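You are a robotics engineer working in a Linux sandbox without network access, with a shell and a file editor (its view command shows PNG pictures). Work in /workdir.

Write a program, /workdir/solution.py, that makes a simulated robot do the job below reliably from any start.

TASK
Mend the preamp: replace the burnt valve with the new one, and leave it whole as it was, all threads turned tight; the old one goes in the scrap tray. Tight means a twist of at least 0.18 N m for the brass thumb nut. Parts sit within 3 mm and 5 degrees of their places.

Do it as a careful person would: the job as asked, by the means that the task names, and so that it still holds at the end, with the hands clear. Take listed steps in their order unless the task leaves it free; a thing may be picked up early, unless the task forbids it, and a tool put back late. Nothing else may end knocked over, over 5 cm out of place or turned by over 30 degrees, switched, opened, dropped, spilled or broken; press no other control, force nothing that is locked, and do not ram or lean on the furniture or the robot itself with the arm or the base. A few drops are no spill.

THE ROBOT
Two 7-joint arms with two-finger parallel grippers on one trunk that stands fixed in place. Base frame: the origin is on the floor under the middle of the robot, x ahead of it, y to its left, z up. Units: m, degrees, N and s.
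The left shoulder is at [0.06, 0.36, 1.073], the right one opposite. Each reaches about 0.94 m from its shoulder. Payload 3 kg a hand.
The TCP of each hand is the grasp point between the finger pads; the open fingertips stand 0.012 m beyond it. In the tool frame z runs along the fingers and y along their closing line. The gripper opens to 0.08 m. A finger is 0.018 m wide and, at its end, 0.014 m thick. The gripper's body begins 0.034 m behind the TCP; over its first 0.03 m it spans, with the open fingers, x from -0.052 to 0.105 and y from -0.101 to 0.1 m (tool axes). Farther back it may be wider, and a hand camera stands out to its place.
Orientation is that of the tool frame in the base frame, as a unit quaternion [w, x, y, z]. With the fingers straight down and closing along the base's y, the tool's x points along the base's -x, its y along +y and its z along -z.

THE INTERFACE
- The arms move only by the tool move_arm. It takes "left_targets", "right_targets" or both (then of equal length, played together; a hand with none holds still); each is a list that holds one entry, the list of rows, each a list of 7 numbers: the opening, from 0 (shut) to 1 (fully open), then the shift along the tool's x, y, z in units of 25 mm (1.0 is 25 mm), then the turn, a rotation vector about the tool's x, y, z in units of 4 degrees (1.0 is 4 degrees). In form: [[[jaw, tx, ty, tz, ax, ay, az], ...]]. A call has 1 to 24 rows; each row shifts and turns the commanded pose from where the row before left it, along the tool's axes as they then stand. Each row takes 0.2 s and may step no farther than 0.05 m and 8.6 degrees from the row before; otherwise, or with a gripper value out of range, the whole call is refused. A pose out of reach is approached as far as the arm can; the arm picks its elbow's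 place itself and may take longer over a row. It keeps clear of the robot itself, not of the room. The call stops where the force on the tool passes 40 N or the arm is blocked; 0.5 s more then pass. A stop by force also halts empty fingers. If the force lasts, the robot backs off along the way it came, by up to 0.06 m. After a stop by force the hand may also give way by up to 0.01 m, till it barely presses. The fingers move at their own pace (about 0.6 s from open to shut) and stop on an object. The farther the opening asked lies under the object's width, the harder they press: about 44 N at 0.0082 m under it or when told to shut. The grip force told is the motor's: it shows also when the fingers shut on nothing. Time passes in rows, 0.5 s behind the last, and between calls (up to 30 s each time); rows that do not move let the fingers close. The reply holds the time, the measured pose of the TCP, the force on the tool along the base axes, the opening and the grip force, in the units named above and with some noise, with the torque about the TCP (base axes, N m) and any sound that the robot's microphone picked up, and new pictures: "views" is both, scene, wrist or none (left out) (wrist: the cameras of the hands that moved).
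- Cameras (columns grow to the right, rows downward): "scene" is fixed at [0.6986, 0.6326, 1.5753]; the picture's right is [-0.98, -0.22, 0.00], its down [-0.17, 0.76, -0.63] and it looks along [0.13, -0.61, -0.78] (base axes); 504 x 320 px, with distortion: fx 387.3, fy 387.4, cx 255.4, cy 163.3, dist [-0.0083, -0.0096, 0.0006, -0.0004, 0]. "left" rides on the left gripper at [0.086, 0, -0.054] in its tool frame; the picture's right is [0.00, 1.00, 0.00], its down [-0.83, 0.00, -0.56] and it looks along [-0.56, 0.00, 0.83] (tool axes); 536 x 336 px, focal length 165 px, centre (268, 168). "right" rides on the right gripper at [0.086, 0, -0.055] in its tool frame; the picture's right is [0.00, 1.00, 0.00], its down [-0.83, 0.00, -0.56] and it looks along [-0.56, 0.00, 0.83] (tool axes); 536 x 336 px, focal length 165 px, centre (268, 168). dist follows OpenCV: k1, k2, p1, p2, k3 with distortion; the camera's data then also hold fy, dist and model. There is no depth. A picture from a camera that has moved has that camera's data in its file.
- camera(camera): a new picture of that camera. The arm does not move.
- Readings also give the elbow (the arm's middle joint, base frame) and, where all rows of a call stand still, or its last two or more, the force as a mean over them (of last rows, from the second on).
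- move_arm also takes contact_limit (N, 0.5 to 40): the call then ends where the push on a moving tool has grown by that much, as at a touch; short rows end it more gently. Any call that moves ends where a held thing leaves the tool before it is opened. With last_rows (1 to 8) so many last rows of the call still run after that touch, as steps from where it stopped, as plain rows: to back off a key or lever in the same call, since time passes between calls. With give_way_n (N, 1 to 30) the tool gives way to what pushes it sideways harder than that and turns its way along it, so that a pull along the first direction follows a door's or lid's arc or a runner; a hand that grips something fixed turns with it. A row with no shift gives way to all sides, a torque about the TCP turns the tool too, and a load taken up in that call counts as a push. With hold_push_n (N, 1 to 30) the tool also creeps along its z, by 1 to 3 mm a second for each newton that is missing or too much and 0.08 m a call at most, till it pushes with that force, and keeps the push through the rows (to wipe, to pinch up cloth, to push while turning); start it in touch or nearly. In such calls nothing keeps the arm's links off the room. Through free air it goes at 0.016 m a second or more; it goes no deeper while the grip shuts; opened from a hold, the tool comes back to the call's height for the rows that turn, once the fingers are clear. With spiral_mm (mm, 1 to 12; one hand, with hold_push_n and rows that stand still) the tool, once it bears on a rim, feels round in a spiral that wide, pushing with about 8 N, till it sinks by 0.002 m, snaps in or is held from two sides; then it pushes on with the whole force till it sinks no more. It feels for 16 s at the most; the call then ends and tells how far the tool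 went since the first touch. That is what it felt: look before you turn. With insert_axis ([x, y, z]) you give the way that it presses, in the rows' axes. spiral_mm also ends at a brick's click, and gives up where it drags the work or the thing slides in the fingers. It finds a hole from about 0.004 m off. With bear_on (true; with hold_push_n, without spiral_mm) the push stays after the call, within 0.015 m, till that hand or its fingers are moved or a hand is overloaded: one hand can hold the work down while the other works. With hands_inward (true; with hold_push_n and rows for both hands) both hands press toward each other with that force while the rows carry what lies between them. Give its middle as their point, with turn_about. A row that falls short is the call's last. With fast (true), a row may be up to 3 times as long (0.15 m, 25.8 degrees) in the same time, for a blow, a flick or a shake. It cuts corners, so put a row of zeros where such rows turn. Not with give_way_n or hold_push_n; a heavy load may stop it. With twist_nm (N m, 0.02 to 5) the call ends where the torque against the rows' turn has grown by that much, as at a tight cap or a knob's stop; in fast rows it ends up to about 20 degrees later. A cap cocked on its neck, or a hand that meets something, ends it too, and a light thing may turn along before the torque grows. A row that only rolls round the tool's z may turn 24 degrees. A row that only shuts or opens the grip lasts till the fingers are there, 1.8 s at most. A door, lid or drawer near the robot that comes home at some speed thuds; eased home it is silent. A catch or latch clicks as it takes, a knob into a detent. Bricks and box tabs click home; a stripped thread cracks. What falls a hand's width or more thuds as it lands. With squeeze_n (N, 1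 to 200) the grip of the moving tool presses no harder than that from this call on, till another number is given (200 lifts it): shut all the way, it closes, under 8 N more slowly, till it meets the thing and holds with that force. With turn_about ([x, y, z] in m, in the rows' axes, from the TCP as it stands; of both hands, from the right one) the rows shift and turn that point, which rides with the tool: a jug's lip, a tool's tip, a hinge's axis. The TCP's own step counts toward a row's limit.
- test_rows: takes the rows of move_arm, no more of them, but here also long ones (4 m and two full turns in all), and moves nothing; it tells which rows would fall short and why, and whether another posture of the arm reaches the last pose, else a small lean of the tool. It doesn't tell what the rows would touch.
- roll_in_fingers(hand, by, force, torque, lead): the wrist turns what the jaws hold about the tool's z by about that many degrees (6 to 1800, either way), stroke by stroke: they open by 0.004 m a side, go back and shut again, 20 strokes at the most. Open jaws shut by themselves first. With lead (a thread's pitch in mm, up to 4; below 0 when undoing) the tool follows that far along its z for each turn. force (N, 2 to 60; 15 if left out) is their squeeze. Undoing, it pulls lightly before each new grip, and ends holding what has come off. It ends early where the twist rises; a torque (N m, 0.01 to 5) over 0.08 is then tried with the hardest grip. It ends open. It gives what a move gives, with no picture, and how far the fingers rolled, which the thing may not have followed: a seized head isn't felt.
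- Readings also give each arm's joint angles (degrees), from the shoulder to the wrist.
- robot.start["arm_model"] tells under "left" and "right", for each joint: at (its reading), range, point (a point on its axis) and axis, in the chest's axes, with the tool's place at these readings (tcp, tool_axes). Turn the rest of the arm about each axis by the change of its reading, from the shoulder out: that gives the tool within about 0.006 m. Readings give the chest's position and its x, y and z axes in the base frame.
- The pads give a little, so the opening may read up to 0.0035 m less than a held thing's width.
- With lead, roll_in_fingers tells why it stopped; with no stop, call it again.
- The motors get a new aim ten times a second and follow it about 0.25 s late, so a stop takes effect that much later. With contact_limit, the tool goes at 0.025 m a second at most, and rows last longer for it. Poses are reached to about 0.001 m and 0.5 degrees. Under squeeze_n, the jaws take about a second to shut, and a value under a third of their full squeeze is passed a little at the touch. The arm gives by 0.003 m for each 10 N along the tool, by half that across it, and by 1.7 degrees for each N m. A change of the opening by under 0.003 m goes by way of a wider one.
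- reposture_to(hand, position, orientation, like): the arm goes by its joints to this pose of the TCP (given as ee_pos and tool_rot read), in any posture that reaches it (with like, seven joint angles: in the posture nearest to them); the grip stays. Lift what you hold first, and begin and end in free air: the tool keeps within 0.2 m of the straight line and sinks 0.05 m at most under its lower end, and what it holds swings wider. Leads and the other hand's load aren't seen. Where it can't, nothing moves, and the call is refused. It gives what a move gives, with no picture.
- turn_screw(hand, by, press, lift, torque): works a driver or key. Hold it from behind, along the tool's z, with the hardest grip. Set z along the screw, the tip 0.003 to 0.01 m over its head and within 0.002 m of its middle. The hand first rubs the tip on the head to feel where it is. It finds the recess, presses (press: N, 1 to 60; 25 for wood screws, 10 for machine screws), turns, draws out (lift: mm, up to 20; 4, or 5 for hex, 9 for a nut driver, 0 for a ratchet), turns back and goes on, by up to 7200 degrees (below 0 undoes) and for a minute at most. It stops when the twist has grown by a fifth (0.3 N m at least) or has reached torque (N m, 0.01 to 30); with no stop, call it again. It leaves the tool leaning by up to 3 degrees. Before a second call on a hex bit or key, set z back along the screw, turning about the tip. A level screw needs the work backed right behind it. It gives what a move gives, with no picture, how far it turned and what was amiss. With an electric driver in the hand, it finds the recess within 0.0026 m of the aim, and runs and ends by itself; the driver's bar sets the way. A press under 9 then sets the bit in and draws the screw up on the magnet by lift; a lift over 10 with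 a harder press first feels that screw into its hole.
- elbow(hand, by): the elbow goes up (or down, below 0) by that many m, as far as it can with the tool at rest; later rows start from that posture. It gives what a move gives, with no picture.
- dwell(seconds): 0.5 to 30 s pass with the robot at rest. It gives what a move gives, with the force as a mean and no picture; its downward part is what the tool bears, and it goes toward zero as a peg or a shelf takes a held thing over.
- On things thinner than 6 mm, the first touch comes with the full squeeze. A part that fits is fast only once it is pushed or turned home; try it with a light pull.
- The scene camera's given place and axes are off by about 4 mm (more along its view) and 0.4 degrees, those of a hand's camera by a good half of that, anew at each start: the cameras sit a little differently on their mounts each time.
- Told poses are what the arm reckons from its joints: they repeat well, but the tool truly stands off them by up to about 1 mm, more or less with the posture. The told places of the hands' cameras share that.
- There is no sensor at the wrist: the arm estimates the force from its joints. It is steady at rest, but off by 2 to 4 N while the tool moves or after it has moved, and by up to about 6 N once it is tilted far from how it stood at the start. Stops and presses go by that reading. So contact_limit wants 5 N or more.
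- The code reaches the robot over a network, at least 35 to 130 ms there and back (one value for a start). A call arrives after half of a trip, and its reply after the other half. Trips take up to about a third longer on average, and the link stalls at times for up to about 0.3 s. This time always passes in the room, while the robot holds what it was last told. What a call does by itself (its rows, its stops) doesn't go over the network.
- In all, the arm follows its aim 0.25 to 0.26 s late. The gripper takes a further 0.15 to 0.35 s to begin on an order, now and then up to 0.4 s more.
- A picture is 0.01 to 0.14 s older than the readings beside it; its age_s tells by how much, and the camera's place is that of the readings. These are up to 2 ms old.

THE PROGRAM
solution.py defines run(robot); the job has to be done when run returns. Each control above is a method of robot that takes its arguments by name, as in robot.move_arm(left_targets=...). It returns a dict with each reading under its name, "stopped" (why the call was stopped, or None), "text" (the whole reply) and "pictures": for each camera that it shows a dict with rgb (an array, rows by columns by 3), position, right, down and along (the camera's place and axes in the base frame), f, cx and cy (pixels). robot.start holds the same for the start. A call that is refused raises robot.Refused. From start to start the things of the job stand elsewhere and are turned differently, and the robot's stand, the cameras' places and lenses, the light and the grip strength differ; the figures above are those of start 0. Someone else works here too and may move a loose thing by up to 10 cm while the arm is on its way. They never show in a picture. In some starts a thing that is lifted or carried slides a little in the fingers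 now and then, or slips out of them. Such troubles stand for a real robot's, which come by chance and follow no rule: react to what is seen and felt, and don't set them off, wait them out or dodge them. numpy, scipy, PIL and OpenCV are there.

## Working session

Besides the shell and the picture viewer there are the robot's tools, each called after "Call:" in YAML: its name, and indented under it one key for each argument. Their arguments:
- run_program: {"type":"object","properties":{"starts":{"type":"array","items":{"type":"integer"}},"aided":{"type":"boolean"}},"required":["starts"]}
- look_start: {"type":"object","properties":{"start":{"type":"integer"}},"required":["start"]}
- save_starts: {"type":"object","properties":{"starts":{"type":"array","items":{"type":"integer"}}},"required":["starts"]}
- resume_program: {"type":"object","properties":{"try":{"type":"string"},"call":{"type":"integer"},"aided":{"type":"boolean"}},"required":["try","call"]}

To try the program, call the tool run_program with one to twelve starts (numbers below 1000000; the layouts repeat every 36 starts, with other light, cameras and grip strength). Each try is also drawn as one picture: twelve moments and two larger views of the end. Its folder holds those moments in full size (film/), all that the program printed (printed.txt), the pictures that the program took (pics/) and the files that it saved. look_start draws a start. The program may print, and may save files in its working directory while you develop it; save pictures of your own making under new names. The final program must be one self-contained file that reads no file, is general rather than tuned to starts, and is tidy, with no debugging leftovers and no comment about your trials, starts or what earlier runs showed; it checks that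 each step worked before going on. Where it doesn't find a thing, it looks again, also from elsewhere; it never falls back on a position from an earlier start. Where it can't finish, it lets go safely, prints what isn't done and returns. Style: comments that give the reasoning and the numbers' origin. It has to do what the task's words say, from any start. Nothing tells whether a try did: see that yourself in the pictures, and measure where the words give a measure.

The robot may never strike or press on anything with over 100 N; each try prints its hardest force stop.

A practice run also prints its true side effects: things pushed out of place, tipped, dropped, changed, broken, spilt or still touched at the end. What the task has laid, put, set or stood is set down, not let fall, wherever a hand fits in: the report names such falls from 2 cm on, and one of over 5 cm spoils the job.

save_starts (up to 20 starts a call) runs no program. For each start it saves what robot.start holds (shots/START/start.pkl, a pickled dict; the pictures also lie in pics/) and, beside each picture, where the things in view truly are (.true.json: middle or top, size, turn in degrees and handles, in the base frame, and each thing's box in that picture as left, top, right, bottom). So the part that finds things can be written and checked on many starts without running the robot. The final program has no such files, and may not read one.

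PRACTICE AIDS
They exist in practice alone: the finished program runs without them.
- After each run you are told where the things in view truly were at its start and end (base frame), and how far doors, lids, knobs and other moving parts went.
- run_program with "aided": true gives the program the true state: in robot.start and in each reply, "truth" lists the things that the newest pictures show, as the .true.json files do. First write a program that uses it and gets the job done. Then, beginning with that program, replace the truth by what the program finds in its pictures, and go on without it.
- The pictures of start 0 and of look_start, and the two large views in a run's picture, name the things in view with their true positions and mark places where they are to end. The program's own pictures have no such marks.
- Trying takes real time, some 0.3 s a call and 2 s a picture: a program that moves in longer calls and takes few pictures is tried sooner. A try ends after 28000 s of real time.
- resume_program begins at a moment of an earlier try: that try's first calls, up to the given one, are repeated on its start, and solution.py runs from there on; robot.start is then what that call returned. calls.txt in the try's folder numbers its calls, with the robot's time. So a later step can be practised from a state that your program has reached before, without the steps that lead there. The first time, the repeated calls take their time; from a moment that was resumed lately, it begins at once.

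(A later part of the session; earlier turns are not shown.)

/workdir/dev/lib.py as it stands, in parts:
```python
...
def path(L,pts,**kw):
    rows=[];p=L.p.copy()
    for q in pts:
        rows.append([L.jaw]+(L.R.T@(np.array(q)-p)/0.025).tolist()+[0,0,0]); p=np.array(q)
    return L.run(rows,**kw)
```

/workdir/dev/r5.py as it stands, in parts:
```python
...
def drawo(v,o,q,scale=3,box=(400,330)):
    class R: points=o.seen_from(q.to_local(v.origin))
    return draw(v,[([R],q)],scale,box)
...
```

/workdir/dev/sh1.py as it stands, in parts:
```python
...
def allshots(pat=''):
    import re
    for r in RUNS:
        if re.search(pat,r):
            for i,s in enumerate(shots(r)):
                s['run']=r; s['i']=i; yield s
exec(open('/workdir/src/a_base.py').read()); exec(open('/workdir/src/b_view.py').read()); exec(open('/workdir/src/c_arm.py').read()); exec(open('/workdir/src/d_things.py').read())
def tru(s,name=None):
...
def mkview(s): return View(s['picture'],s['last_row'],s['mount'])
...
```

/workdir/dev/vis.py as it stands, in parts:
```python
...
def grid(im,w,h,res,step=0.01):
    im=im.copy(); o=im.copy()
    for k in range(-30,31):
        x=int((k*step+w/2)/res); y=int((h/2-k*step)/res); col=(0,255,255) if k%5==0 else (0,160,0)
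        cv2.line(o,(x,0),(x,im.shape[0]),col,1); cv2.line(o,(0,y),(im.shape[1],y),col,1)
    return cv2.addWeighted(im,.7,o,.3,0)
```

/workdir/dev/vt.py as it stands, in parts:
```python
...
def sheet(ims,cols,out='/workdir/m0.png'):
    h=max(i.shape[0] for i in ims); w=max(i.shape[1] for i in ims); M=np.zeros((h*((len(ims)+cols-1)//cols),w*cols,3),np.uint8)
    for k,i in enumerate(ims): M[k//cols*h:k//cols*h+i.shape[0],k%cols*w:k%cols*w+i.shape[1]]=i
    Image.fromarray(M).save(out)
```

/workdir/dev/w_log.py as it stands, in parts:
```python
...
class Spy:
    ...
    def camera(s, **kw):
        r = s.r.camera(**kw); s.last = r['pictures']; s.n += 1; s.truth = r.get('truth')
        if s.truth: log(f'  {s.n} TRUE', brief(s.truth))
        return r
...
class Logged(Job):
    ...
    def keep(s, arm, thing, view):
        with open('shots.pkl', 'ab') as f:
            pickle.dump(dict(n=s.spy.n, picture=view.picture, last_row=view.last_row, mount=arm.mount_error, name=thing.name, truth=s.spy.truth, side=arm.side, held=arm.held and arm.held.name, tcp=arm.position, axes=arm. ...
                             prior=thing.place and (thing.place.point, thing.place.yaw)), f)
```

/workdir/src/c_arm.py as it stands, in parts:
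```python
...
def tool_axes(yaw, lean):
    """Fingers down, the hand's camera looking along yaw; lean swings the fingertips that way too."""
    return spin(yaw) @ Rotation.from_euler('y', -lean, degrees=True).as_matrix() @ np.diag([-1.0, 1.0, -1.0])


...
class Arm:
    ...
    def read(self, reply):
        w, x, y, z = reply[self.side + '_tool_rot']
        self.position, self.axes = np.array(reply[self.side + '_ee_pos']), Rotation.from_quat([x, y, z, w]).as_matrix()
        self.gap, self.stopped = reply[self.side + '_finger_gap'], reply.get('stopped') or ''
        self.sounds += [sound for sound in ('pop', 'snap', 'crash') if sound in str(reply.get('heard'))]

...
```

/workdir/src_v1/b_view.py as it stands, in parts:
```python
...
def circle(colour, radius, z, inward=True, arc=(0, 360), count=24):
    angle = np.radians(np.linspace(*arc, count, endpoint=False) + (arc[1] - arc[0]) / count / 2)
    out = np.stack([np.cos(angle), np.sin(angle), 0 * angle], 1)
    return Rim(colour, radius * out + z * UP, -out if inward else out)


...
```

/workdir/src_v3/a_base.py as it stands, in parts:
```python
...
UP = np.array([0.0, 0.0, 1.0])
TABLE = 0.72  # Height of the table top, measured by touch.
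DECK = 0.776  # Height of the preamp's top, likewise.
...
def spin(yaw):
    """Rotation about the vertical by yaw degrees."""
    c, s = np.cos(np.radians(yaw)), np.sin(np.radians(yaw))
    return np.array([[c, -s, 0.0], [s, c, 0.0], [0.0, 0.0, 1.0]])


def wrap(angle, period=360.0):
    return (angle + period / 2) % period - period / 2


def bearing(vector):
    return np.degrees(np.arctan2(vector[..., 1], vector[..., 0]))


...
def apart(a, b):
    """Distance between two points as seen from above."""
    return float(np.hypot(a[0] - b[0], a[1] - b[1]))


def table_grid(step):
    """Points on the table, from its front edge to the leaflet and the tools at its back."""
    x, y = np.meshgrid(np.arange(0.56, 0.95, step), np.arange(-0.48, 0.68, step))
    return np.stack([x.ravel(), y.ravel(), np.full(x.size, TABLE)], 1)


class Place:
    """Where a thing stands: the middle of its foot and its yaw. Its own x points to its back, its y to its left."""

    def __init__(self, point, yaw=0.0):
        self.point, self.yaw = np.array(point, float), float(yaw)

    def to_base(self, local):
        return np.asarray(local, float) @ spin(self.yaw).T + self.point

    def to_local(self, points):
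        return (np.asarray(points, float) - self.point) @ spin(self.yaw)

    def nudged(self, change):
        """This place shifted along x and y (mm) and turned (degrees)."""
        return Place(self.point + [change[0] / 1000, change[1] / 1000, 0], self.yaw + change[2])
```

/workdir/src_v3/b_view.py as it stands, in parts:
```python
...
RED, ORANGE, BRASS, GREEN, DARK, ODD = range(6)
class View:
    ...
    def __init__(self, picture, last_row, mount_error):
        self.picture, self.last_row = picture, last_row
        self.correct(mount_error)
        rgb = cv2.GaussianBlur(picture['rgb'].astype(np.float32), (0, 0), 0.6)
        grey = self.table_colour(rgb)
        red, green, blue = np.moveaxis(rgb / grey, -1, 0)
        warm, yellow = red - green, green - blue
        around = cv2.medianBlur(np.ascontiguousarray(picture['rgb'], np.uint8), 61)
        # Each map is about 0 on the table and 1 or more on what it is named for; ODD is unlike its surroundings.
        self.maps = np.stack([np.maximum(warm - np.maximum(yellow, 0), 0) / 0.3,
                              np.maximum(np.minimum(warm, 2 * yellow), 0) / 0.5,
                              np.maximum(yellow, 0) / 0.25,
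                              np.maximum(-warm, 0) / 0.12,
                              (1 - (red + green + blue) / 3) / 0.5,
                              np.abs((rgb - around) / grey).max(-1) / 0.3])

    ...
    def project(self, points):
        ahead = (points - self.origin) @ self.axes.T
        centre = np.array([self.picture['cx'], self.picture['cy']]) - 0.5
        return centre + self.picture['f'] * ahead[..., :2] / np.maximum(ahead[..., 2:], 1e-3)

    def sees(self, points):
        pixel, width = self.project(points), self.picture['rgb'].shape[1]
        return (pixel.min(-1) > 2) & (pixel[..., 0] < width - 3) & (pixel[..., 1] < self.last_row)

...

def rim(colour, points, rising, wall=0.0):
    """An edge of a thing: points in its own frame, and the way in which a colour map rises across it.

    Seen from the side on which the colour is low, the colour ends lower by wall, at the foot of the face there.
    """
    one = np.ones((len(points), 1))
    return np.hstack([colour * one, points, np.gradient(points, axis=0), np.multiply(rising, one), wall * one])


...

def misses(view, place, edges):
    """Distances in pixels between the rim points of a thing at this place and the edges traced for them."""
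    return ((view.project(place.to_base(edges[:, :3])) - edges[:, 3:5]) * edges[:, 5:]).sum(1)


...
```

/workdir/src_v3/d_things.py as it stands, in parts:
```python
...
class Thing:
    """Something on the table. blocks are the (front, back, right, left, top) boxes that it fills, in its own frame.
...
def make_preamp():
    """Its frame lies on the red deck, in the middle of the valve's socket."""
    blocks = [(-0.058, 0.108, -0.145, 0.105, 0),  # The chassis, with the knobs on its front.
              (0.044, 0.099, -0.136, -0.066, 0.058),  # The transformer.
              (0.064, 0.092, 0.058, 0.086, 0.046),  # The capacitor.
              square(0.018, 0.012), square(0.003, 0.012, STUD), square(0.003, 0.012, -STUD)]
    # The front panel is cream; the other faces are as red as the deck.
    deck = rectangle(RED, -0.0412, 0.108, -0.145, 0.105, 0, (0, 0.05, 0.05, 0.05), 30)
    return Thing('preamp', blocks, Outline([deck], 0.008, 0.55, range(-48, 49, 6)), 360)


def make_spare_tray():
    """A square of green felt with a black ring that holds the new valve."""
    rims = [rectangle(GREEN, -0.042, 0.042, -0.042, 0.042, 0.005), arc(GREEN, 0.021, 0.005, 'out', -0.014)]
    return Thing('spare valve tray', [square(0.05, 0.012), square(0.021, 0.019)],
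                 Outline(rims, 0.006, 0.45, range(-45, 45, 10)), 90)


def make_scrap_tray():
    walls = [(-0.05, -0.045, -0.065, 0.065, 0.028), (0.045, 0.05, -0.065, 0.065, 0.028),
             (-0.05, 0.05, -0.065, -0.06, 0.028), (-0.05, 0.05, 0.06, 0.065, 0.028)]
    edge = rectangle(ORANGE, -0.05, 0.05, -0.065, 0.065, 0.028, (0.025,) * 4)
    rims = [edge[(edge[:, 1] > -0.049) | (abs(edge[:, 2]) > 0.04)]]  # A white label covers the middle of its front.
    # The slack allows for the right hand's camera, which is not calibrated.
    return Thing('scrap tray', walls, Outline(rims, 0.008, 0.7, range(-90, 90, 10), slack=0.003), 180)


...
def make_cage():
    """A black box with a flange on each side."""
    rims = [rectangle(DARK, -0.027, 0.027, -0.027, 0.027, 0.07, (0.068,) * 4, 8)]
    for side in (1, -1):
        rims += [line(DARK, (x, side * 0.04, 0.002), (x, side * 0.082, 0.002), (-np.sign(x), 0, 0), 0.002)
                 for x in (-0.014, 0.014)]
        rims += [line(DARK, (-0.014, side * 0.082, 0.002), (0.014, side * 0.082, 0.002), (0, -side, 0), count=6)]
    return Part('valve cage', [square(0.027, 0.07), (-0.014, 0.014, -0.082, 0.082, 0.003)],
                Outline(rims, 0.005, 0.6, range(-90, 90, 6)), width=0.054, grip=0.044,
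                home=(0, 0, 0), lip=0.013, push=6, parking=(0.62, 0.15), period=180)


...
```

View /workdir/m0.png

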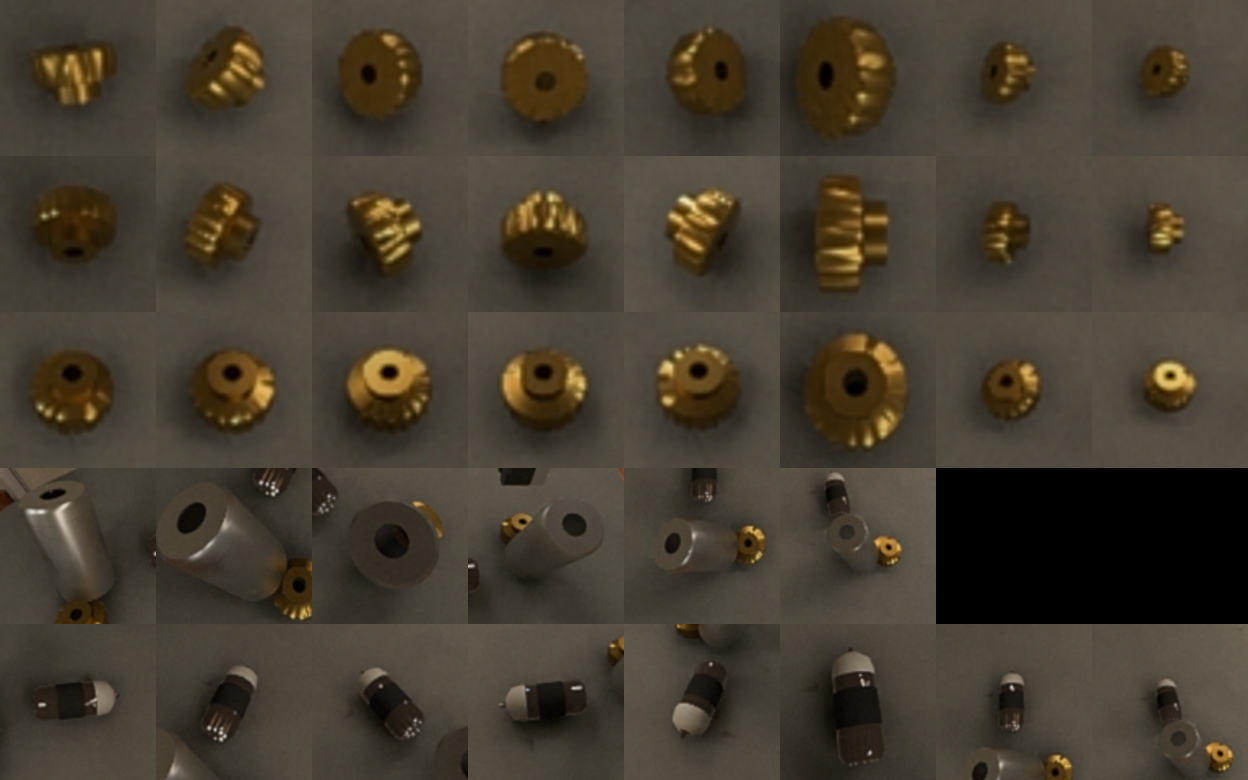

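```bash
cd /workdir; python - <<'E'
import re
p='src/a_base.py'; s=open(p).read()
s=s.replace('''def wrap(angle''','''def pitch(angle):
    """Rotation about y that tips the vertical toward -x by that many degrees."""
    return Rotation.from_euler('y', -angle, degrees=True).as_matrix()


def wrap(angle''')
a=s.index('class Place:'); b=s.index('    def to_base')
s=s[:a]+'''class Place:
    """Where a thing stands: the middle of its foot and its yaw. Its own x points to its back, its y to its left.

    tilt is how far a part has toppled toward its front, or None while that is not known.
    """

    def __init__(self, point, yaw=0.0, tilt=0):
        self.point, self.yaw, self.tilt = np.array(point, float), float(yaw), tilt

'''+s[b:]
s=s.replace("self.yaw + change[2])","self.yaw + change[2], self.tilt)")
open(p,'w').write(s)

p='src/c_arm.py'; s=open(p).read()
s=s.replace("spin(yaw) @ Rotation.from_euler('y', -lean, degrees=True).as_matrix() @ np.diag","spin(yaw) @ pitch(lean) @ np.diag")
open(p,'w').write(s)

p='src/b_view.py'; s=open(p).read()
a=s.index('def rim('); b=s.index('def misses(')
s=s[:a]+'''def rim(colour, points, rising, faces=(UP, 0)):
    """An edge of a thing: points in its own frame, and the way in which a colour map rises across it.

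    It shows when just one of two faces, given by their normals, is turned to the camera. That holds for a silhouette
    and, with one face left out, for a mark on the other.
    """
    return np.stack(np.broadcast_arrays(colour, points, np.gradient(points, axis=0), rising, *faces), 1)


def line(colour, start, end, rising, faces=(UP, 0), count=10):
    return rim(colour, np.linspace(start, end, count + 2)[1:-1], rising, faces)


def spokes(count, span=(-180, 180), turn=0.0):
    angles = np.radians(np.linspace(*span, 2 * count + 1)[1::2] + turn)
    return np.stack([np.cos(angles), np.sin(angles), 0 * angles], 1)


def arc(colour, radius, z, rising, faces=(UP, 0), span=(-180, 180), count=24):
    """Part of a level circle. The colour rises 'in', 'out' or 'down'."""
    out = spokes(count, span)
    return rim(colour, radius * out + z * UP, {'in': -out, 'out': out, 'down': -UP}[rising], faces)


def rectangle(colour, front, back, right, left, z, count=12):
    sides = [((front, right, z), (front, left, z), (1, 0, 0)), ((back, right, z), (back, left, z), (-1, 0, 0)),
             ((front, right, z), (back, right, z), (0, 1, 0)), ((front, left, z), (back, left, z), (0, -1, 0))]
    return np.vstack([line(colour, *side, count=count) for side in sides])


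def walled(rims, depth):
    """Level rims along the top of a wall. Where that is turned to the camera, the colour ends at its foot instead."""
    top, foot = rims.copy(), rims.copy()
    top[:, 5], foot[:, 4], foot[:, 5] = -rims[:, 3], -rims[:, 3], -UP
    foot[:, 1] -= depth * UP
    return np.vstack([top, foot])


def turned(colour, profile):
    """The silhouette of a round thing, from the (radius, height) corners of its convex profile, foot first."""
    steps = np.diff(profile, axis=0)
    slopes = [(0, -1), *(steps[:, ::-1] * [1, -1] / np.linalg.norm(steps, axis=1)[:, None]), (0, 1)]
    normals = [outward * spokes(24) + upward * UP for outward, upward in slopes]
    rims = [rim(colour, radius * spokes(24) + z * UP, -(below + above) / 2, (below, above))
            for (radius, z), below, above in zip(profile, normals, normals[1:])]
    for (radius, z), (wider, higher) in zip(profile, steps):
        if wider == 0:
            rims += [line(colour, radius * out + z * UP, radius * out + (z + higher) * UP, -out, faces,
                          2 + int(higher / 0.005))
                     for out, *faces in zip(spokes(12), spokes(12, turn=-15), spokes(12, turn=15))]
    return np.vstack(rims)


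def toppled(rims, tilt, waist):
    """The rims of a thing that has tipped toward its front, with the point at height waist over the origin."""
    rims = np.vstack(rims)
    rims[:, 1] -= waist * UP
    rims[:, 1:] = rims[:, 1:] @ pitch(tilt).T
    rims[:, 1] -= rims[:, 1, 2].min() * UP
    return rims


class Outline:
    """How a thing is known in a picture: by its rims, of which the share `sure` must show.

    It is sought on a grid of `step` at the given yaws. A round thing has none: its x points away from the camera.
    `slack` is how far its rims may be off, where that is more than a pixel.
    """

    def __init__(self, rims, step, sure, yaws=None, slack=0.0, tilt=0):
        self.step, self.sure, self.yaws, self.slack, self.tilt = step, sure, yaws, slack, tilt
        self.rims = np.vstack(rims)

    def seen_from(self, eye):
        """Which rim points show to a camera at eye (in the thing's frame)."""
        points, faces = self.rims[:, 1], self.rims[:, 4:]
        facing = np.einsum('...i,nfi->...nf', eye, faces) > np.einsum('ni,nfi->nf', points, faces)
        return facing[..., 0] != facing[..., 1]

    def scan(self, view, grid):
        """A rough search: the four places on the grid where the colours change most as the rims say."""
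        options = [bearing(grid - view.origin)] if self.yaws is None else [np.full(len(grid), y) for y in self.yaws]
        scores, rims = [], self.rims[1::3]
        for yaws in options:
            turn = Rotation.from_rotvec(np.radians(yaws)[:, None] * UP).as_matrix()
            spot, shown = np.nonzero(self.seen_from(np.einsum('gi,gij->gj', view.origin - grid, turn))[:, 1::3])
            high, low = (grid[spot] + np.einsum('nij,nj->ni', turn[spot], (rims[:, 1] + shift * rims[:, 3])[shown])
                         for shift in (0.7 * self.step, -0.7 * self.step))
            colours = rims[shown, 0, 0]
            rise = view.read(colours, view.project(high)) - view.read(colours, view.project(low))
            scores.append(np.bincount(spot, np.clip(rise, -0.7, 0.7) * view.sees(low)) / np.bincount(spot))
        best, score = np.argmax(scores, 0), np.max(scores, 0)
        places = []
        for _ in range(4):
            i = score.argmax()
            places.append(Place(grid[i], options[best[i]][i], self.tilt))
            score[np.linalg.norm(grid - grid[i], axis=1) < 0.015] = -1
        return places

    def trace(self, view, place, span):
        """Seeks the steepest rise within span pixels of each rim point, across its rim.

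        Gives a row for each edge found (the rim's point, the edge's pixel, its normal) and how many were to be found.
        """
        colours, local, ahead, rising = np.moveaxis(self.rims[self.seen_from(place.to_local(view.origin)), :4], 1, 0)
        pixel, along, across = (view.project(place.to_base(local + step)) for step in (0, 0.1 * ahead, 0.001 * rising))
        normal = (along - pixel)[:, ::-1] * [1, -1]
        normal *= (np.sign((normal * (across - pixel)).sum(1)) / (np.linalg.norm(normal, axis=1) + 1e-9))[:, None]
        offsets = np.arange(-span - 1.5, span + 1.6, 0.25)
        profile = view.read(colours[:, :1], pixel[:, None] + offsets[:, None] * normal[:, None])
        # An edge is placed by its slope over 1.5 px and judged by its rise over 3 px, the width of the lens's blur.
        slope, rise = profile[:, 9:-3] - profile[:, 3:-9], profile[:, 12:] - profile[:, :-12]
        peak, seen = slope.argmax(1), view.sees(place.to_base(local))
        good = seen & (rise[np.arange(len(peak)), peak] > 0.3) & (peak > 0) & (peak < slope.shape[1] - 1)
        # A thing that is mostly out of the picture must not pass on the little that is left of it.
        due = max(seen.sum(), 0.6 * len(seen))
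        return np.hstack([local, pixel + offsets[6 + peak][:, None] * normal, normal])[good], due

    def fit(self, view, guess):
        """Moves a guessed place onto the picture's edges. Gives the share of the rims that then show, and the place."""
        turns = self.yaws is not None
        place = Place(guess.point, guess.yaw if turns else bearing(guess.point - view.origin), self.tilt)
        pixels = max(1.0, self.slack * view.picture['f'] / np.linalg.norm(guess.point - view.origin))
        for span in (5, 3, 2):
            edges, due = self.trace(view, place, span * pixels)
            if len(edges) < 10:
                return 0.0, place
            change = least_squares(lambda c: np.append(misses(view, place.nudged(c * [1, 1, turns]), edges), 0.02 * c),
                                   np.zeros(3), loss='cauchy', f_scale=0.7 * pixels).x
            place = place.nudged(change)
        return (np.abs(misses(view, place, edges)) < 1.2 * pixels).sum() / due, place


'''+s[b:]
open(p,'w').write(s)

p='src/d_things.py'; s=open(p).read()
s=s.replace('''    deck = rectangle(RED, -0.0412, 0.108, -0.145, 0.105, 0, (0, 0.05, 0.05, 0.05), 30)
    return Thing('preamp', blocks, Outline([deck], 0.008''','''    front, others = np.split(rectangle(RED, -0.0412, 0.108, -0.145, 0.105, 0, 30), [30])
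    return Thing('preamp', blocks, Outline([front, walled(others, 0.05)], 0.008''')
s=s.replace("arc(GREEN, 0.021, 0.005, 'out', -0.014)]","walled(arc(GREEN, 0.021, 0.005, 'out'), -0.014)]")
s=s.replace("rectangle(ORANGE, -0.05, 0.05, -0.065, 0.065, 0.028, (0.025,) * 4)","walled(rectangle(ORANGE, -0.05, 0.05, -0.065, 0.065, 0.028), 0.025)")
s=s.replace("edge[(edge[:, 1] > -0.049) | (abs(edge[:, 2]) > 0.04)]","edge[(edge[:, 1, 0] > -0.049) | (abs(edge[:, 1, 1]) > 0.04)]")
s=s.replace("[rectangle(DARK, -0.027, 0.027, -0.027, 0.027, 0.07, (0.068,) * 4, 8)]","[walled(rectangle(DARK, -0.027, 0.027, -0.027, 0.027, 0.07, 8), 0.068)]")
s=s.replace("[line(DARK, (x, side * 0.04, 0.002), (x, side * 0.082, 0.002), (-np.sign(x), 0, 0), 0.002)","[walled(line(DARK, (x, side * 0.04, 0.002), (x, side * 0.082, 0.002), (-np.sign(x), 0, 0)), 0.002)")
open(p,'w').write(s)
E
sed -i 's/class R: points=o.seen_from(q.to_local(v.origin))/class R: points=o.rims[o.seen_from(q.to_local(v.origin)),1]/' dev/r5.py
time python dev/r5.py '029' preamp 'spare valve tray' 'scrap tray' 'brass thumb nut' 'valve cage' 'valve shield can' 'burnt valve' 2>&1 | cut -c1-330
```

```text
preamp             target=True n=98 share pct0,10,50 [0.63 0.74 0.95] false top [(1.0, '42.8'), (1.0, '43.19'), (1.0, '43.9')] err50,100 [1.1 6.1] low []
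preamp             target=False n=17 share pct0,10,50 [0.68 0.71 0.84] false top [(0.93, '42.2'), (0.96, '86.1'), (0.96, '86.2')] err50,100 [1.9 6.1] low []
  sec 1.15
spare valve tray   target=True n=20 share pct0,10,50 [0.53 0.56 0.74] false top [(0.29, '43.16'), (0.3, '39.11'), (0.32, '40.13')] err50,100 [1.5 5.6] low []
spare valve tray   target=False n=48 share pct0,10,50 [0.36 0.55 0.65] false top [(0.26, '39.6'), (0.28, '41.5'), (0.29, '41.6')] err50,100 [2.1 5.6] low [('69.17', 0.36)]
  sec 0.77
scrap tray         target=True n=20 share pct0,10,50 [0.68 0.86 0.95] false top [(0.76, '43.14'), (0.76, '69.11'), (0.79, '40.11')] err50,100 [4.1 6.7] low [('44.2', 0.68)]
scrap tray         target=False n=18 share pct0,10,50 [0.68 0.71 0.93] false top [(0.53, '86.0'), (0.53, '86.1'), (0.81, '44.23')] err50,100 [5.  6.7] low [('44.0', 0.68), ('44.1', 0.68)]
  sec 0.86
brass thumb nut    target=True n=20 share pct0,10,50 [0.89 0.91 1.  ] false top [(0.36, '39.21'), (0.36, '69.18'), (0.42, '69.22')] err50,100 [1.  2.9] low []
brass thumb nut    target=False n=24 share pct0,10,50 [0.78 0.84 0.93] false top [(0.44, '69.17'), (0.47, '86.5'), (0.5, '44.16')] err50,100 [1.3 3.1] low []
  sec 0.12
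valve cage         target=True n=8 share pct0,10,50 [0.82 0.83 0.86] false top [(0.49, '43.20'), (0.5, '39.16'), (0.56, '41.15')] err50,100 [1.2 2.2] low []
valve cage         target=False n=4 share pct0,10,50 [0.27 0.35 0.56] false top [(0.36, '69.8'), (0.4, '41.14'), (0.53, '69.15')] err50,100 [1.6 1.6] low [('41.12', 0.27), ('41.14', 0.55), ('69.8', 0.58)]
  sec 2.2
valve shield can   target=True n=7 share pct0,10,50 [0.96 0.97 0.98] false top [(0.29, '42.14'), (0.3, '41.13'), (0.31, '43.18')] err50,100 [1.1 1.6] low []
valve shield can   target=False n=2 share pct0,10,50 [0. 0. 0.] false top [(0.25, '40.12'), (0.29, '40.13')] err50,100 [0. 0.] low [('40.12', 0.0), ('40.13', 0.0)]
  sec 0.13
burnt valve        target=True n=7 share pct0,10,50 [0.88 0.92 1.  ] false top [(0.4, '69.9'), (0.45, '40.9'), (0.47, '39.9')] err50,100 [2.5 4.3] low []
burnt valve        target=False n=2 share pct0,10,50 [1. 1. 1.] false top [(0.52, '44.23'), (0.6, '42.17')] err50,100 [2.9 2.9] low []
  sec 0.13
real	4m13.260s
user	6m19.108s
sys	0m1.541s
```

```bash
cd /workdir; nproc; cat > dev/r12.py <<'E'
import os; os.environ['OMP_NUM_THREADS']=os.environ['OPENBLAS_NUM_THREADS']='1'
import sys; sys.path.insert(0,'/workdir/dev')
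from r5 import *
from multiprocessing import Pool
cv2.setNumThreads(1)
def nut(prof=((.0065,0),(.0128,.008),(.0128,.016)),slack=0):
    rims=[turned(BRASS,np.array(prof)),arc(DARK,.003,.016,'in',count=12),arc(DARK,.003,0,'in',(-UP,0),count=12)]
    return [Outline([toppled(rims,t,.012)],.004,.7,range(0,360,30) if t%180 else None,slack,t) for t in (0,50,90,180)]
def data():
    D=[]
    for s in allshots('034|031|029_start(39|86|42)'):
        if s['held']: continue
        if D and D[-1][0]['n']==s['n'] and D[-1][0]['run']==s['run']: continue
        for t in s['truth']:
            if 'nut' in t['name'] and s['tcp'][2]-t['centre'][2]>.055 and apart(t['centre'],s['tcp'])<.12 and not (t['tilt']==0 and t['centre'][2]>.75): D.append((s,t))
    return D
def one(a):
    s,t,O=a; v=mkview(s); c=np.array(t['centre']); z=TABLE if c[2]<.76 else DECK
    if not v.sees(c): return None
    out=[]
    for o in O:
        g=table_grid(o.step); g[:,2]=z; g=g[v.sees(g)&(np.linalg.norm((g-c)[:,:2],axis=1)<.03)]
        out.append(max([o.fit(v,q) for q in o.scan(v,g)[:2]],key=lambda f:f[0]))
    return out
if __name__=='__main__':
    D=data(); O=nut(); ims=[]
    with Pool(4) as P: R=P.map(one,[(s,t,O) for s,t in D])
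    rows={}
    for (s,t),r in zip(D,R):
        if r is None: continue
        k=int(np.argmin([abs(t['tilt']-o.tilt) for o in O])); sc=[f[0] for f in r]; q=r[k][1]
        rows.setdefault((s['run'][:3],O[k].tilt),[]).append(f"{sc[k]:.2f}/{max(sc[:k]+sc[k+1:]):.2f}"+(f"y{wrap(q.yaw):.0f}" if k in (1,2) else '')+f"e{apart(q.point,t['centre'])*1000:.0f}")
        if s['run'][:3]=='034' and len(rows[(s['run'][:3],O[k].tilt)])<=6 or s['run'][:3]=='031' and k==1 and len(ims)<6: ims.append(drawo(mkview(s),O[k],q,4,(200,200)))
    for k,l in rows.items(): print(k,len(l),' '.join(l[:16]))
    sheet(ims[:30],6)
E
time python dev/r12.py
```

```text
2
('029', 0) 8 0.88/0.69e1 0.86/0.74e0 1.00/0.71e1 0.90/0.71e1 0.88/0.62e2 0.83/0.74e1 0.98/0.69e1 0.86/0.71e2
('031', 180) 9 0.83/0.74e3 0.83/0.60e2 0.95/0.67e1 0.88/0.67e2 0.93/0.60e2 0.88/0.62e2 0.98/0.69e2 1.00/0.90e1 0.98/0.69e2
('031', 50) 7 0.70/0.62y161e5 0.00/0.63y154e7 0.31/0.50y115e10 0.26/0.38y142e4 0.61/0.40y-111e12 0.54/0.52y-143e11 0.24/0.43y44e10
('031', 0) 10 1.00/0.95e1 0.98/0.86e1 1.00/0.95e1 1.00/0.90e1 0.98/0.95e1 0.98/0.98e1 1.00/0.81e0 1.00/0.88e0 0.98/0.98e1 0.88/0.69e1
('034', 0) 2 0.88/0.60e1 0.90/0.67e0
('034', 50) 8 0.60/0.50y-73e3 0.69/0.70y-76e3 1.00/0.74y-85e3 1.00/0.74y-82e3 0.98/0.73y-77e3 1.00/0.68y-80e3 0.71/0.67y-18e3 0.81/0.81y59e2
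('034', 90) 8 1.00/0.69y-91e4 0.53/0.57y126e2 0.48/0.45y-96e4 0.90/0.76y-89e3 0.40/0.50y117e2 1.00/0.50y-90e4 0.76/0.50y-83e5 0.67/0.55y-101e4
('034', 180) 47 0.93/0.64e1 1.00/0.77e1 1.00/0.71e2 0.88/0.67e2 0.95/0.80e2 1.00/0.79e1 0.98/0.86e1 1.00/0.81e2 0.88/0.74e1 0.95/0.77e1 1.00/0.83e2 0.95/0.71e2 0.98/0.74e2 1.00/0.83e1 0.98/0.76e0 1.00/0.90e2
real	0m15.115s
user	0m25.797s
sys	0m0.:00s
```

View /workdir/m0.png

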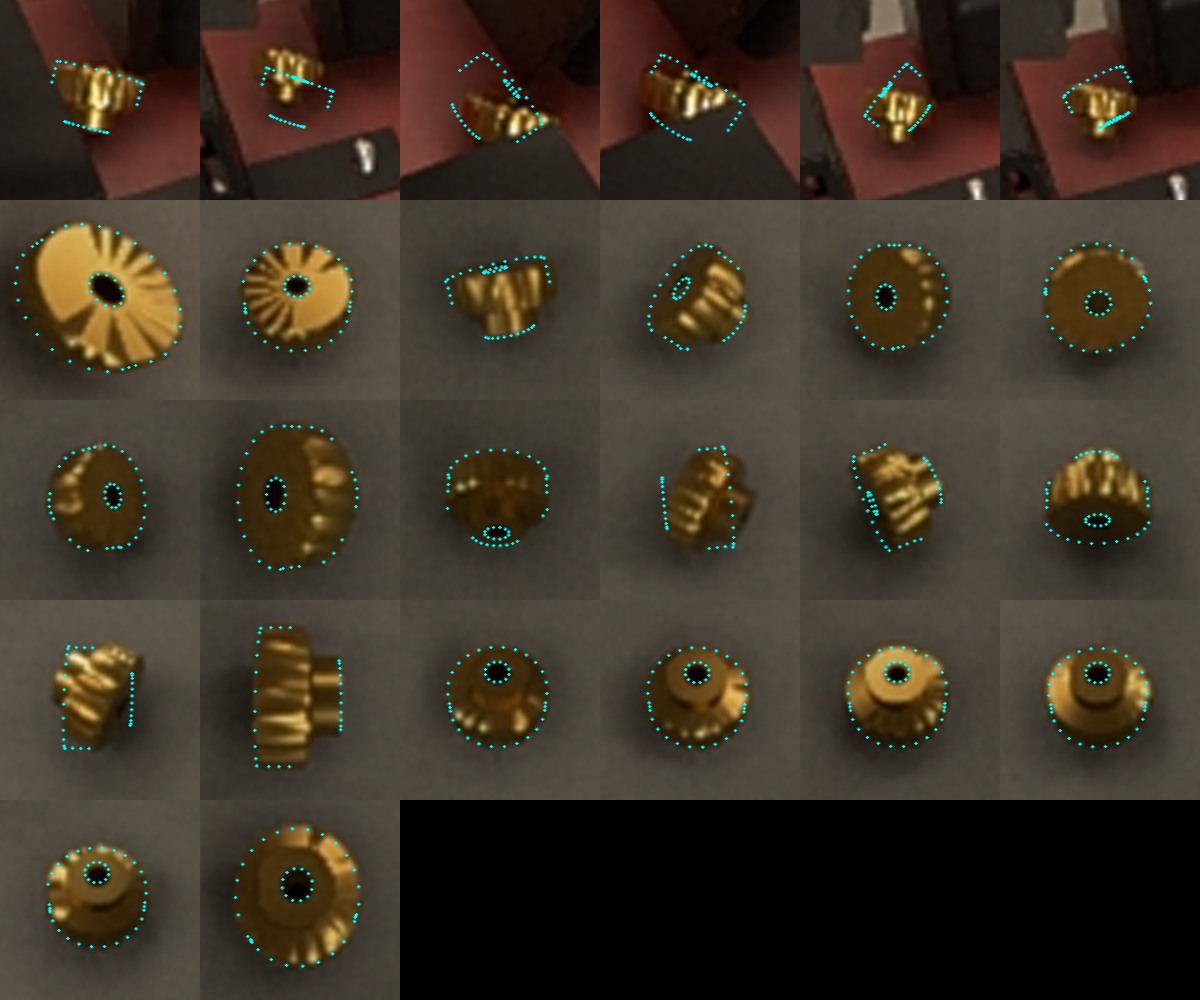

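```bash
cd /workdir; python - <<'E'
p='src/b_view.py'; s=open(p).read()
s=s.replace("np.maximum(yellow, 0) / 0.25,","np.clip((np.minimum(red, green) - blue) / (green + 0.1) / 0.4, 0, 1),")
a=s.index("        best, score = np.argmax(scores, 0)"); b=s.index("    def trace(")
s=s[:a]+'''        scores, options, places = np.array(scores), np.array(options), []
        for _ in range(5):
            option, spot = np.unravel_index(scores.argmax(), scores.shape)
            places.append(Place(grid[spot], options[option, spot], self.tilt))
            alike = (np.linalg.norm(grid - grid[spot], axis=1) < 0.015) & (abs(wrap(options - places[-1].yaw)) < 50)
            scores[alike] = -1
        return places

'''+s[b:]
s=s.replace("the four places on the grid","the five places on the grid")
open(p,'w').write(s)
E
sed -i 's/o.scan(v,g)\[:2\]/o.scan(v,g)/; s/Pool(4)/Pool(2)/; s/range(0,360,30)/range(0,360,20)/' dev/r12.py; time python dev/r12.py
```

```text
('029', 0) 8 0.90/0.74e1 0.88/0.71e0 1.00/0.74e1 0.88/0.67e0 0.90/0.69e2 0.88/0.69e1 1.00/0.76e1 0.95/0.64e2
('031', 180) 9 0.81/0.83e3 0.79/0.76e2 0.69/0.76e1 0.79/0.81e2 0.71/0.81e2 0.86/0.81e2 0.81/0.74e2 0.98/0.98e2 0.79/0.74e2
('031', 50) 7 0.61/0.69y163e3 0.83/0.85y-128e5 0.43/0.43y176e3 0.55/0.52y172e5 0.79/0.73y-130e5 0.68/0.75y171e4 0.55/0.50y174e3
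('031', 0) 10 0.95/0.90e1 0.98/0.74e1 0.95/0.83e1 0.98/0.83e0 0.95/0.86e0 0.98/0.86e1 1.00/0.74e0 1.00/0.81e1 0.93/0.86e1 0.86/0.76e1
('034', 0) 2 0.88/0.64e2 1.00/0.71e0
('034', 50) 8 0.83/0.62y-79e3 0.83/0.60y-82e3 1.00/0.71y-89e3 0.98/0.71y-78e3 1.00/0.73y-78e3 1.00/0.64y-78e3 0.88/0.79y-87e4 1.00/0.83y-85e3
('034', 90) 8 1.00/0.71y-91e4 0.86/0.67y-87e5 0.74/0.52y-88e3 0.79/0.81y-88e3 0.63/0.64y-63e4 0.89/0.57y-92e4 0.86/0.69y-88e5 0.97/0.67y-99e5
('034', 180) 47 1.00/0.76e1 0.93/0.76e1 0.76/0.74e1 0.76/0.74e2 0.88/0.74e2 0.79/0.98e1 0.93/0.79e1 0.93/0.93e2 1.00/0.81e1 0.90/0.79e1 0.79/0.76e1 0.71/0.79e2 0.93/0.76e2 0.83/0.90e1 0.95/0.81e0 0.86/0.95e2
real	0m25.212s
user	0m44.116s
sys	0m1.085s
```

```bash
cd /workdir; cat > dev/r13.py <<'E'
import sys; sys.path.insert(0,'/workdir/dev')
from r12 import *
D=data(); keep=[]; cnt={}
for s,t in D:
    k=(s['run'][:3],round(t['tilt']/10)); cnt[k]=cnt.get(k,0)+1
    if cnt[k]<=8 and k!=('031',5): keep.append((s,t))
D=keep
def mk(rh,rc,zl,n,slack,zt=.016):
    rims=[turned(BRASS,np.array(((rc,0),(rh,zl),(rh,zt)))),arc(DARK,.003,zt,'in',count=n),arc(DARK,.003,0,'in',(-UP,0),count=n)]
    return [Outline([toppled(rims,t,.012)],.004,.7,range(0,360,20) if t%180 else None,slack,t) for t in (0,50,90,180)]
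V=[mkview(s) for s,t in D]
def guesses(i):
    (s,t),v=D[i],V[i]; c=np.array(t['centre']); z=TABLE if c[2]<.76 else DECK; out=[]
    for o in nut():
        g=table_grid(o.step); g[:,2]=z; g=g[v.sees(g)&(np.linalg.norm((g-c)[:,:2],axis=1)<.03)]
        out.append([f[1] for f in sorted([o.fit(v,q) for q in o.scan(v,g)],key=lambda f:-f[0])[:2]] if len(g) else [])
    return out
with Pool(2) as P: G=P.map(guesses,range(len(D)))
def ev(par):
    O=mk(*par); res={}
    for (s,t),v,g in zip(D,V,G):
        if not g[0] or not v.sees(np.array(t['centre'])): continue
        k=int(np.argmin([abs(t['tilt']-o.tilt) for o in O])); sc=[max(o.fit(v,q)[0] for q in qs) for o,qs in zip(O,g)]
        res.setdefault(O[k].tilt,[]).append((sc[k],sc[k]-max(sc[:k]+sc[k+1:])))
    return str(par)+' '+' | '.join(f"{k}: min{np.min(r,0)[0]:.2f} med{np.median(r,0)[0]:.2f} marg{np.min(r,0)[1]:.2f},{np.median(r,0)[1]:.2f}" for k,r in sorted(res.items()))
with Pool(2) as P:
    for l in P.imap(ev,eval(sys.argv[1])): print(l)
E
time python dev/r13.py "[(rh,rc,zl,n,0) for rh in (.0128,.0134) for rc in (.0065,.0075) for zl in (.008,.007) for n in (12,24)]"
```

```text
(0.0128, 0.0065, 0.008, 12, 0) 0: min0.88 med0.95 marg0.07,0.20 | 50: min0.83 med1.00 marg0.05,0.24 | 90: min0.69 med0.87 marg0.00,0.20 | 180: min0.69 med0.81 marg-0.19,0.00
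(0.0128, 0.0065, 0.008, 24, 0) 0: min0.87 med0.96 marg0.04,0.26 | 50: min0.74 med1.00 marg0.06,0.26 | 90: min0.61 med0.81 marg-0.07,0.19 | 180: min0.72 med0.84 marg-0.07,0.11
(0.0128, 0.0065, 0.007, 12, 0) 0: min0.86 med0.96 marg0.02,0.18 | 50: min0.83 med1.00 marg0.07,0.24 | 90: min0.69 med0.85 marg0.00,0.26 | 180: min0.76 med0.85 marg-0.17,0.02
(0.0128, 0.0065, 0.007, 24, 0) 0: min0.91 med0.95 marg0.02,0.24 | 50: min0.74 med1.00 marg0.07,0.26 | 90: min0.57 med0.77 marg-0.04,0.14 | 180: min0.81 med0.86 marg-0.07,0.11
(0.0128, 0.0075, 0.008, 12, 0) 0: min0.88 med0.95 marg0.07,0.18 | 50: min0.74 med1.00 marg0.12,0.22 | 90: min0.67 med0.82 marg-0.02,0.21 | 180: min0.69 med0.81 marg-0.19,-0.01
(0.0128, 0.0075, 0.008, 24, 0) 0: min0.87 med0.96 marg0.04,0.23 | 50: min0.70 med1.00 marg0.09,0.25 | 90: min0.57 med0.81 marg-0.06,0.18 | 180: min0.72 med0.84 marg-0.07,0.11
(0.0128, 0.0075, 0.007, 12, 0) 0: min0.86 med0.96 marg0.02,0.18 | 50: min0.79 med1.00 marg0.12,0.25 | 90: min0.62 med0.81 marg-0.02,0.19 | 180: min0.76 med0.85 marg-0.17,0.04
(0.0128, 0.0075, 0.007, 24, 0) 0: min0.91 med0.95 marg0.02,0.27 | 50: min0.69 med1.00 marg0.07,0.26 | 90: min0.57 med0.80 marg-0.04,0.16 | 180: min0.81 med0.86 marg-0.07,0.13
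(0.0134, 0.0065, 0.008, 12, 0) 0: min0.79 med0.98 marg-0.05,0.19 | 50: min0.81 med0.98 marg0.07,0.25 | 90: min0.69 med0.81 marg0.07,0.20 | 180: min0.86 med0.95 marg0.07,0.14
(0.0134, 0.0065, 0.008, 24, 0) 0: min0.81 med0.98 marg-0.04,0.19 | 50: min0.72 med0.98 marg0.19,0.23 | 90: min0.60 med0.76 marg-0.02,0.18 | 180: min0.85 med0.93 marg0.00,0.18
(0.0134, 0.0065, 0.007, 12, 0) 0: min0.69 med0.98 marg-0.07,0.13 | 50: min0.74 med0.95 marg0.12,0.23 | 90: min0.67 med0.82 marg0.10,0.27 | 180: min0.88 med0.98 marg0.07,0.20
(0.0134, 0.0065, 0.007, 24, 0) 0: min0.70 med0.98 marg-0.04,0.18 | 50: min0.70 med0.94 marg0.19,0.22 | 90: min0.57 med0.76 marg-0.04,0.21 | 180: min0.91 med0.97 marg0.00,0.21
(0.0134, 0.0075, 0.008, 12, 0) 0: min0.76 med0.98 marg-0.05,0.19 | 50: min0.74 med0.98 marg0.12,0.24 | 90: min0.64 med0.81 marg0.07,0.18 | 180: min0.86 med0.95 marg0.07,0.16
(0.0134, 0.0075, 0.008, 24, 0) 0: min0.81 med0.98 marg-0.04,0.22 | 50: min0.67 med0.97 marg0.09,0.22 | 90: min0.57 med0.74 marg-0.04,0.12 | 180: min0.85 med0.93 marg0.00,0.20
(0.0134, 0.0075, 0.007, 12, 0) 0: min0.69 med0.98 marg-0.02,0.14 | 50: min0.74 med0.95 marg0.14,0.23 | 90: min0.62 med0.81 marg0.07,0.21 | 180: min0.88 med0.98 marg0.07,0.19
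(0.0134, 0.0075, 0.007, 24, 0) 0: min0.70 med0.98 marg-0.04,0.22 | 50: min0.67 med0.96 marg0.09,0.18 | 90: min0.53 med0.76 marg-0.02,0.14 | 180: min0.91 med0.97 marg0.00,0.21
real	0m56.030s
user	1m44.753s
sys	0m0.435s
```

```bash
cd /workdir; sed -i 's/def mk(rh,rc,zl,n,slack,zt=.016):/def mk(rh,rc,zl,n,slack,zt=.016,rt=None,hole=.003):/; s/np.array(((rc,0),(rh,zl),(rh,zt)))),arc(DARK,.003,zt,.in.,count=n),arc(DARK,.003,0/np.array(((rc,0),(rh,zl),(rh,zt)) if not rt else ((rc,0),(rh,zl),(rh,zt-.002),(rt,zt)))),arc(DARK,hole,zt,"in",count=n),arc(DARK,hole,0/' dev/r13.py; time python dev/r13.py "[(rh,.007,zl,16,0,zt,rt,h) for rh,rt in ((.0131,None),(.0133,.0118)) for zl in (.007,.008) for zt in (.016,.0166) for h in (.003,.0026)]"
```

```text
(0.0131, 0.007, 0.007, 16, 0, 0.016, None, 0.003) 0: min0.80 med0.98 marg-0.02,0.24 | 50: min0.78 med1.00 marg0.17,0.26 | 90: min0.59 med0.83 marg-0.07,0.18 | 180: min0.85 med0.93 marg0.00,0.16
(0.0131, 0.007, 0.007, 16, 0, 0.016, None, 0.0026) 0: min0.83 med0.98 marg-0.02,0.21 | 50: min0.80 med0.99 marg0.13,0.24 | 90: min0.65 med0.83 marg0.00,0.20 | 180: min0.85 med0.93 marg0.00,0.15
(0.0131, 0.007, 0.007, 16, 0, 0.0166, None, 0.003) 0: min0.80 med0.97 marg-0.02,0.20 | 50: min0.74 med0.98 marg0.13,0.20 | 90: min0.67 med0.78 marg0.10,0.18 | 180: min0.85 med0.93 marg0.02,0.15
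(0.0131, 0.007, 0.007, 16, 0, 0.0166, None, 0.0026) 0: min0.72 med0.98 marg-0.02,0.17 | 50: min0.72 med0.98 marg0.15,0.20 | 90: min0.67 med0.79 marg0.01,0.16 | 180: min0.85 med0.92 marg0.00,0.15
(0.0131, 0.007, 0.008, 16, 0, 0.016, None, 0.003) 0: min0.89 med0.98 marg-0.02,0.24 | 50: min0.78 med1.00 marg0.09,0.24 | 90: min0.59 med0.84 marg-0.07,0.21 | 180: min0.80 med0.87 marg-0.04,0.12
(0.0131, 0.007, 0.008, 16, 0, 0.016, None, 0.0026) 0: min0.87 med0.98 marg-0.02,0.22 | 50: min0.78 med1.00 marg0.15,0.24 | 90: min0.61 med0.84 marg-0.02,0.17 | 180: min0.78 med0.86 marg-0.02,0.12
(0.0131, 0.007, 0.008, 16, 0, 0.0166, None, 0.003) 0: min0.83 med0.98 marg-0.02,0.22 | 50: min0.78 med1.00 marg0.13,0.23 | 90: min0.57 med0.78 marg-0.04,0.16 | 180: min0.78 med0.89 marg0.00,0.11
(0.0131, 0.007, 0.008, 16, 0, 0.0166, None, 0.0026) 0: min0.83 med0.98 marg-0.02,0.24 | 50: min0.74 med1.00 marg0.13,0.23 | 90: min0.59 med0.78 marg-0.07,0.16 | 180: min0.83 med0.88 marg-0.04,0.12
(0.0133, 0.007, 0.007, 16, 0, 0.016, 0.0118, 0.003) 0: min0.80 med0.96 marg-0.02,0.20 | 50: min0.78 med0.99 marg0.09,0.25 | 90: min0.63 med0.76 marg0.05,0.13 | 180: min0.89 med0.96 marg-0.02,0.12
(0.0133, 0.007, 0.007, 16, 0, 0.016, 0.0118, 0.0026) 0: min0.89 med0.96 marg-0.02,0.20 | 50: min0.78 med0.98 marg0.13,0.26 | 90: min0.65 med0.77 marg0.07,0.15 | 180: min0.83 med0.96 marg-0.02,0.09
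(0.0133, 0.007, 0.007, 16, 0, 0.0166, 0.0118, 0.003) 0: min0.83 med0.96 marg-0.02,0.16 | 50: min0.78 med0.99 marg0.17,0.22 | 90: min0.59 med0.77 marg-0.02,0.18 | 180: min0.89 med0.98 marg-0.04,0.10
(0.0133, 0.007, 0.007, 16, 0, 0.0166, 0.0118, 0.0026) 0: min0.83 med0.96 marg-0.02,0.17 | 50: min0.67 med0.98 marg0.09,0.25 | 90: min0.70 med0.78 marg0.02,0.15 | 180: min0.89 med0.98 marg-0.04,0.09
(0.0133, 0.007, 0.008, 16, 0, 0.016, 0.0118, 0.003) 0: min0.83 med0.96 marg-0.02,0.20 | 50: min0.76 med0.98 marg0.09,0.24 | 90: min0.67 med0.80 marg-0.02,0.12 | 180: min0.83 med0.91 marg-0.07,0.10
(0.0133, 0.007, 0.008, 16, 0, 0.016, 0.0118, 0.0026) 0: min0.85 med0.96 marg-0.02,0.21 | 50: min0.76 med1.00 marg0.09,0.27 | 90: min0.67 med0.76 marg0.04,0.09 | 180: min0.80 med0.90 marg-0.04,0.10
(0.0133, 0.007, 0.008, 16, 0, 0.0166, 0.0118, 0.003) 0: min0.83 med0.96 marg-0.02,0.21 | 50: min0.74 med1.00 marg0.11,0.24 | 90: min0.59 med0.80 marg-0.02,0.16 | 180: min0.87 med0.92 marg-0.04,0.12
(0.0133, 0.007, 0.008, 16, 0, 0.0166, 0.0118, 0.0026) 0: min0.89 med0.96 marg-0.02,0.21 | 50: min0.76 med1.00 marg0.11,0.24 | 90: min0.61 med0.84 marg-0.04,0.18 | 180: min0.85 med0.91 marg-0.02,0.10
real	1m5.197s
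user	1m59.170s
sys	0m0.530s
```

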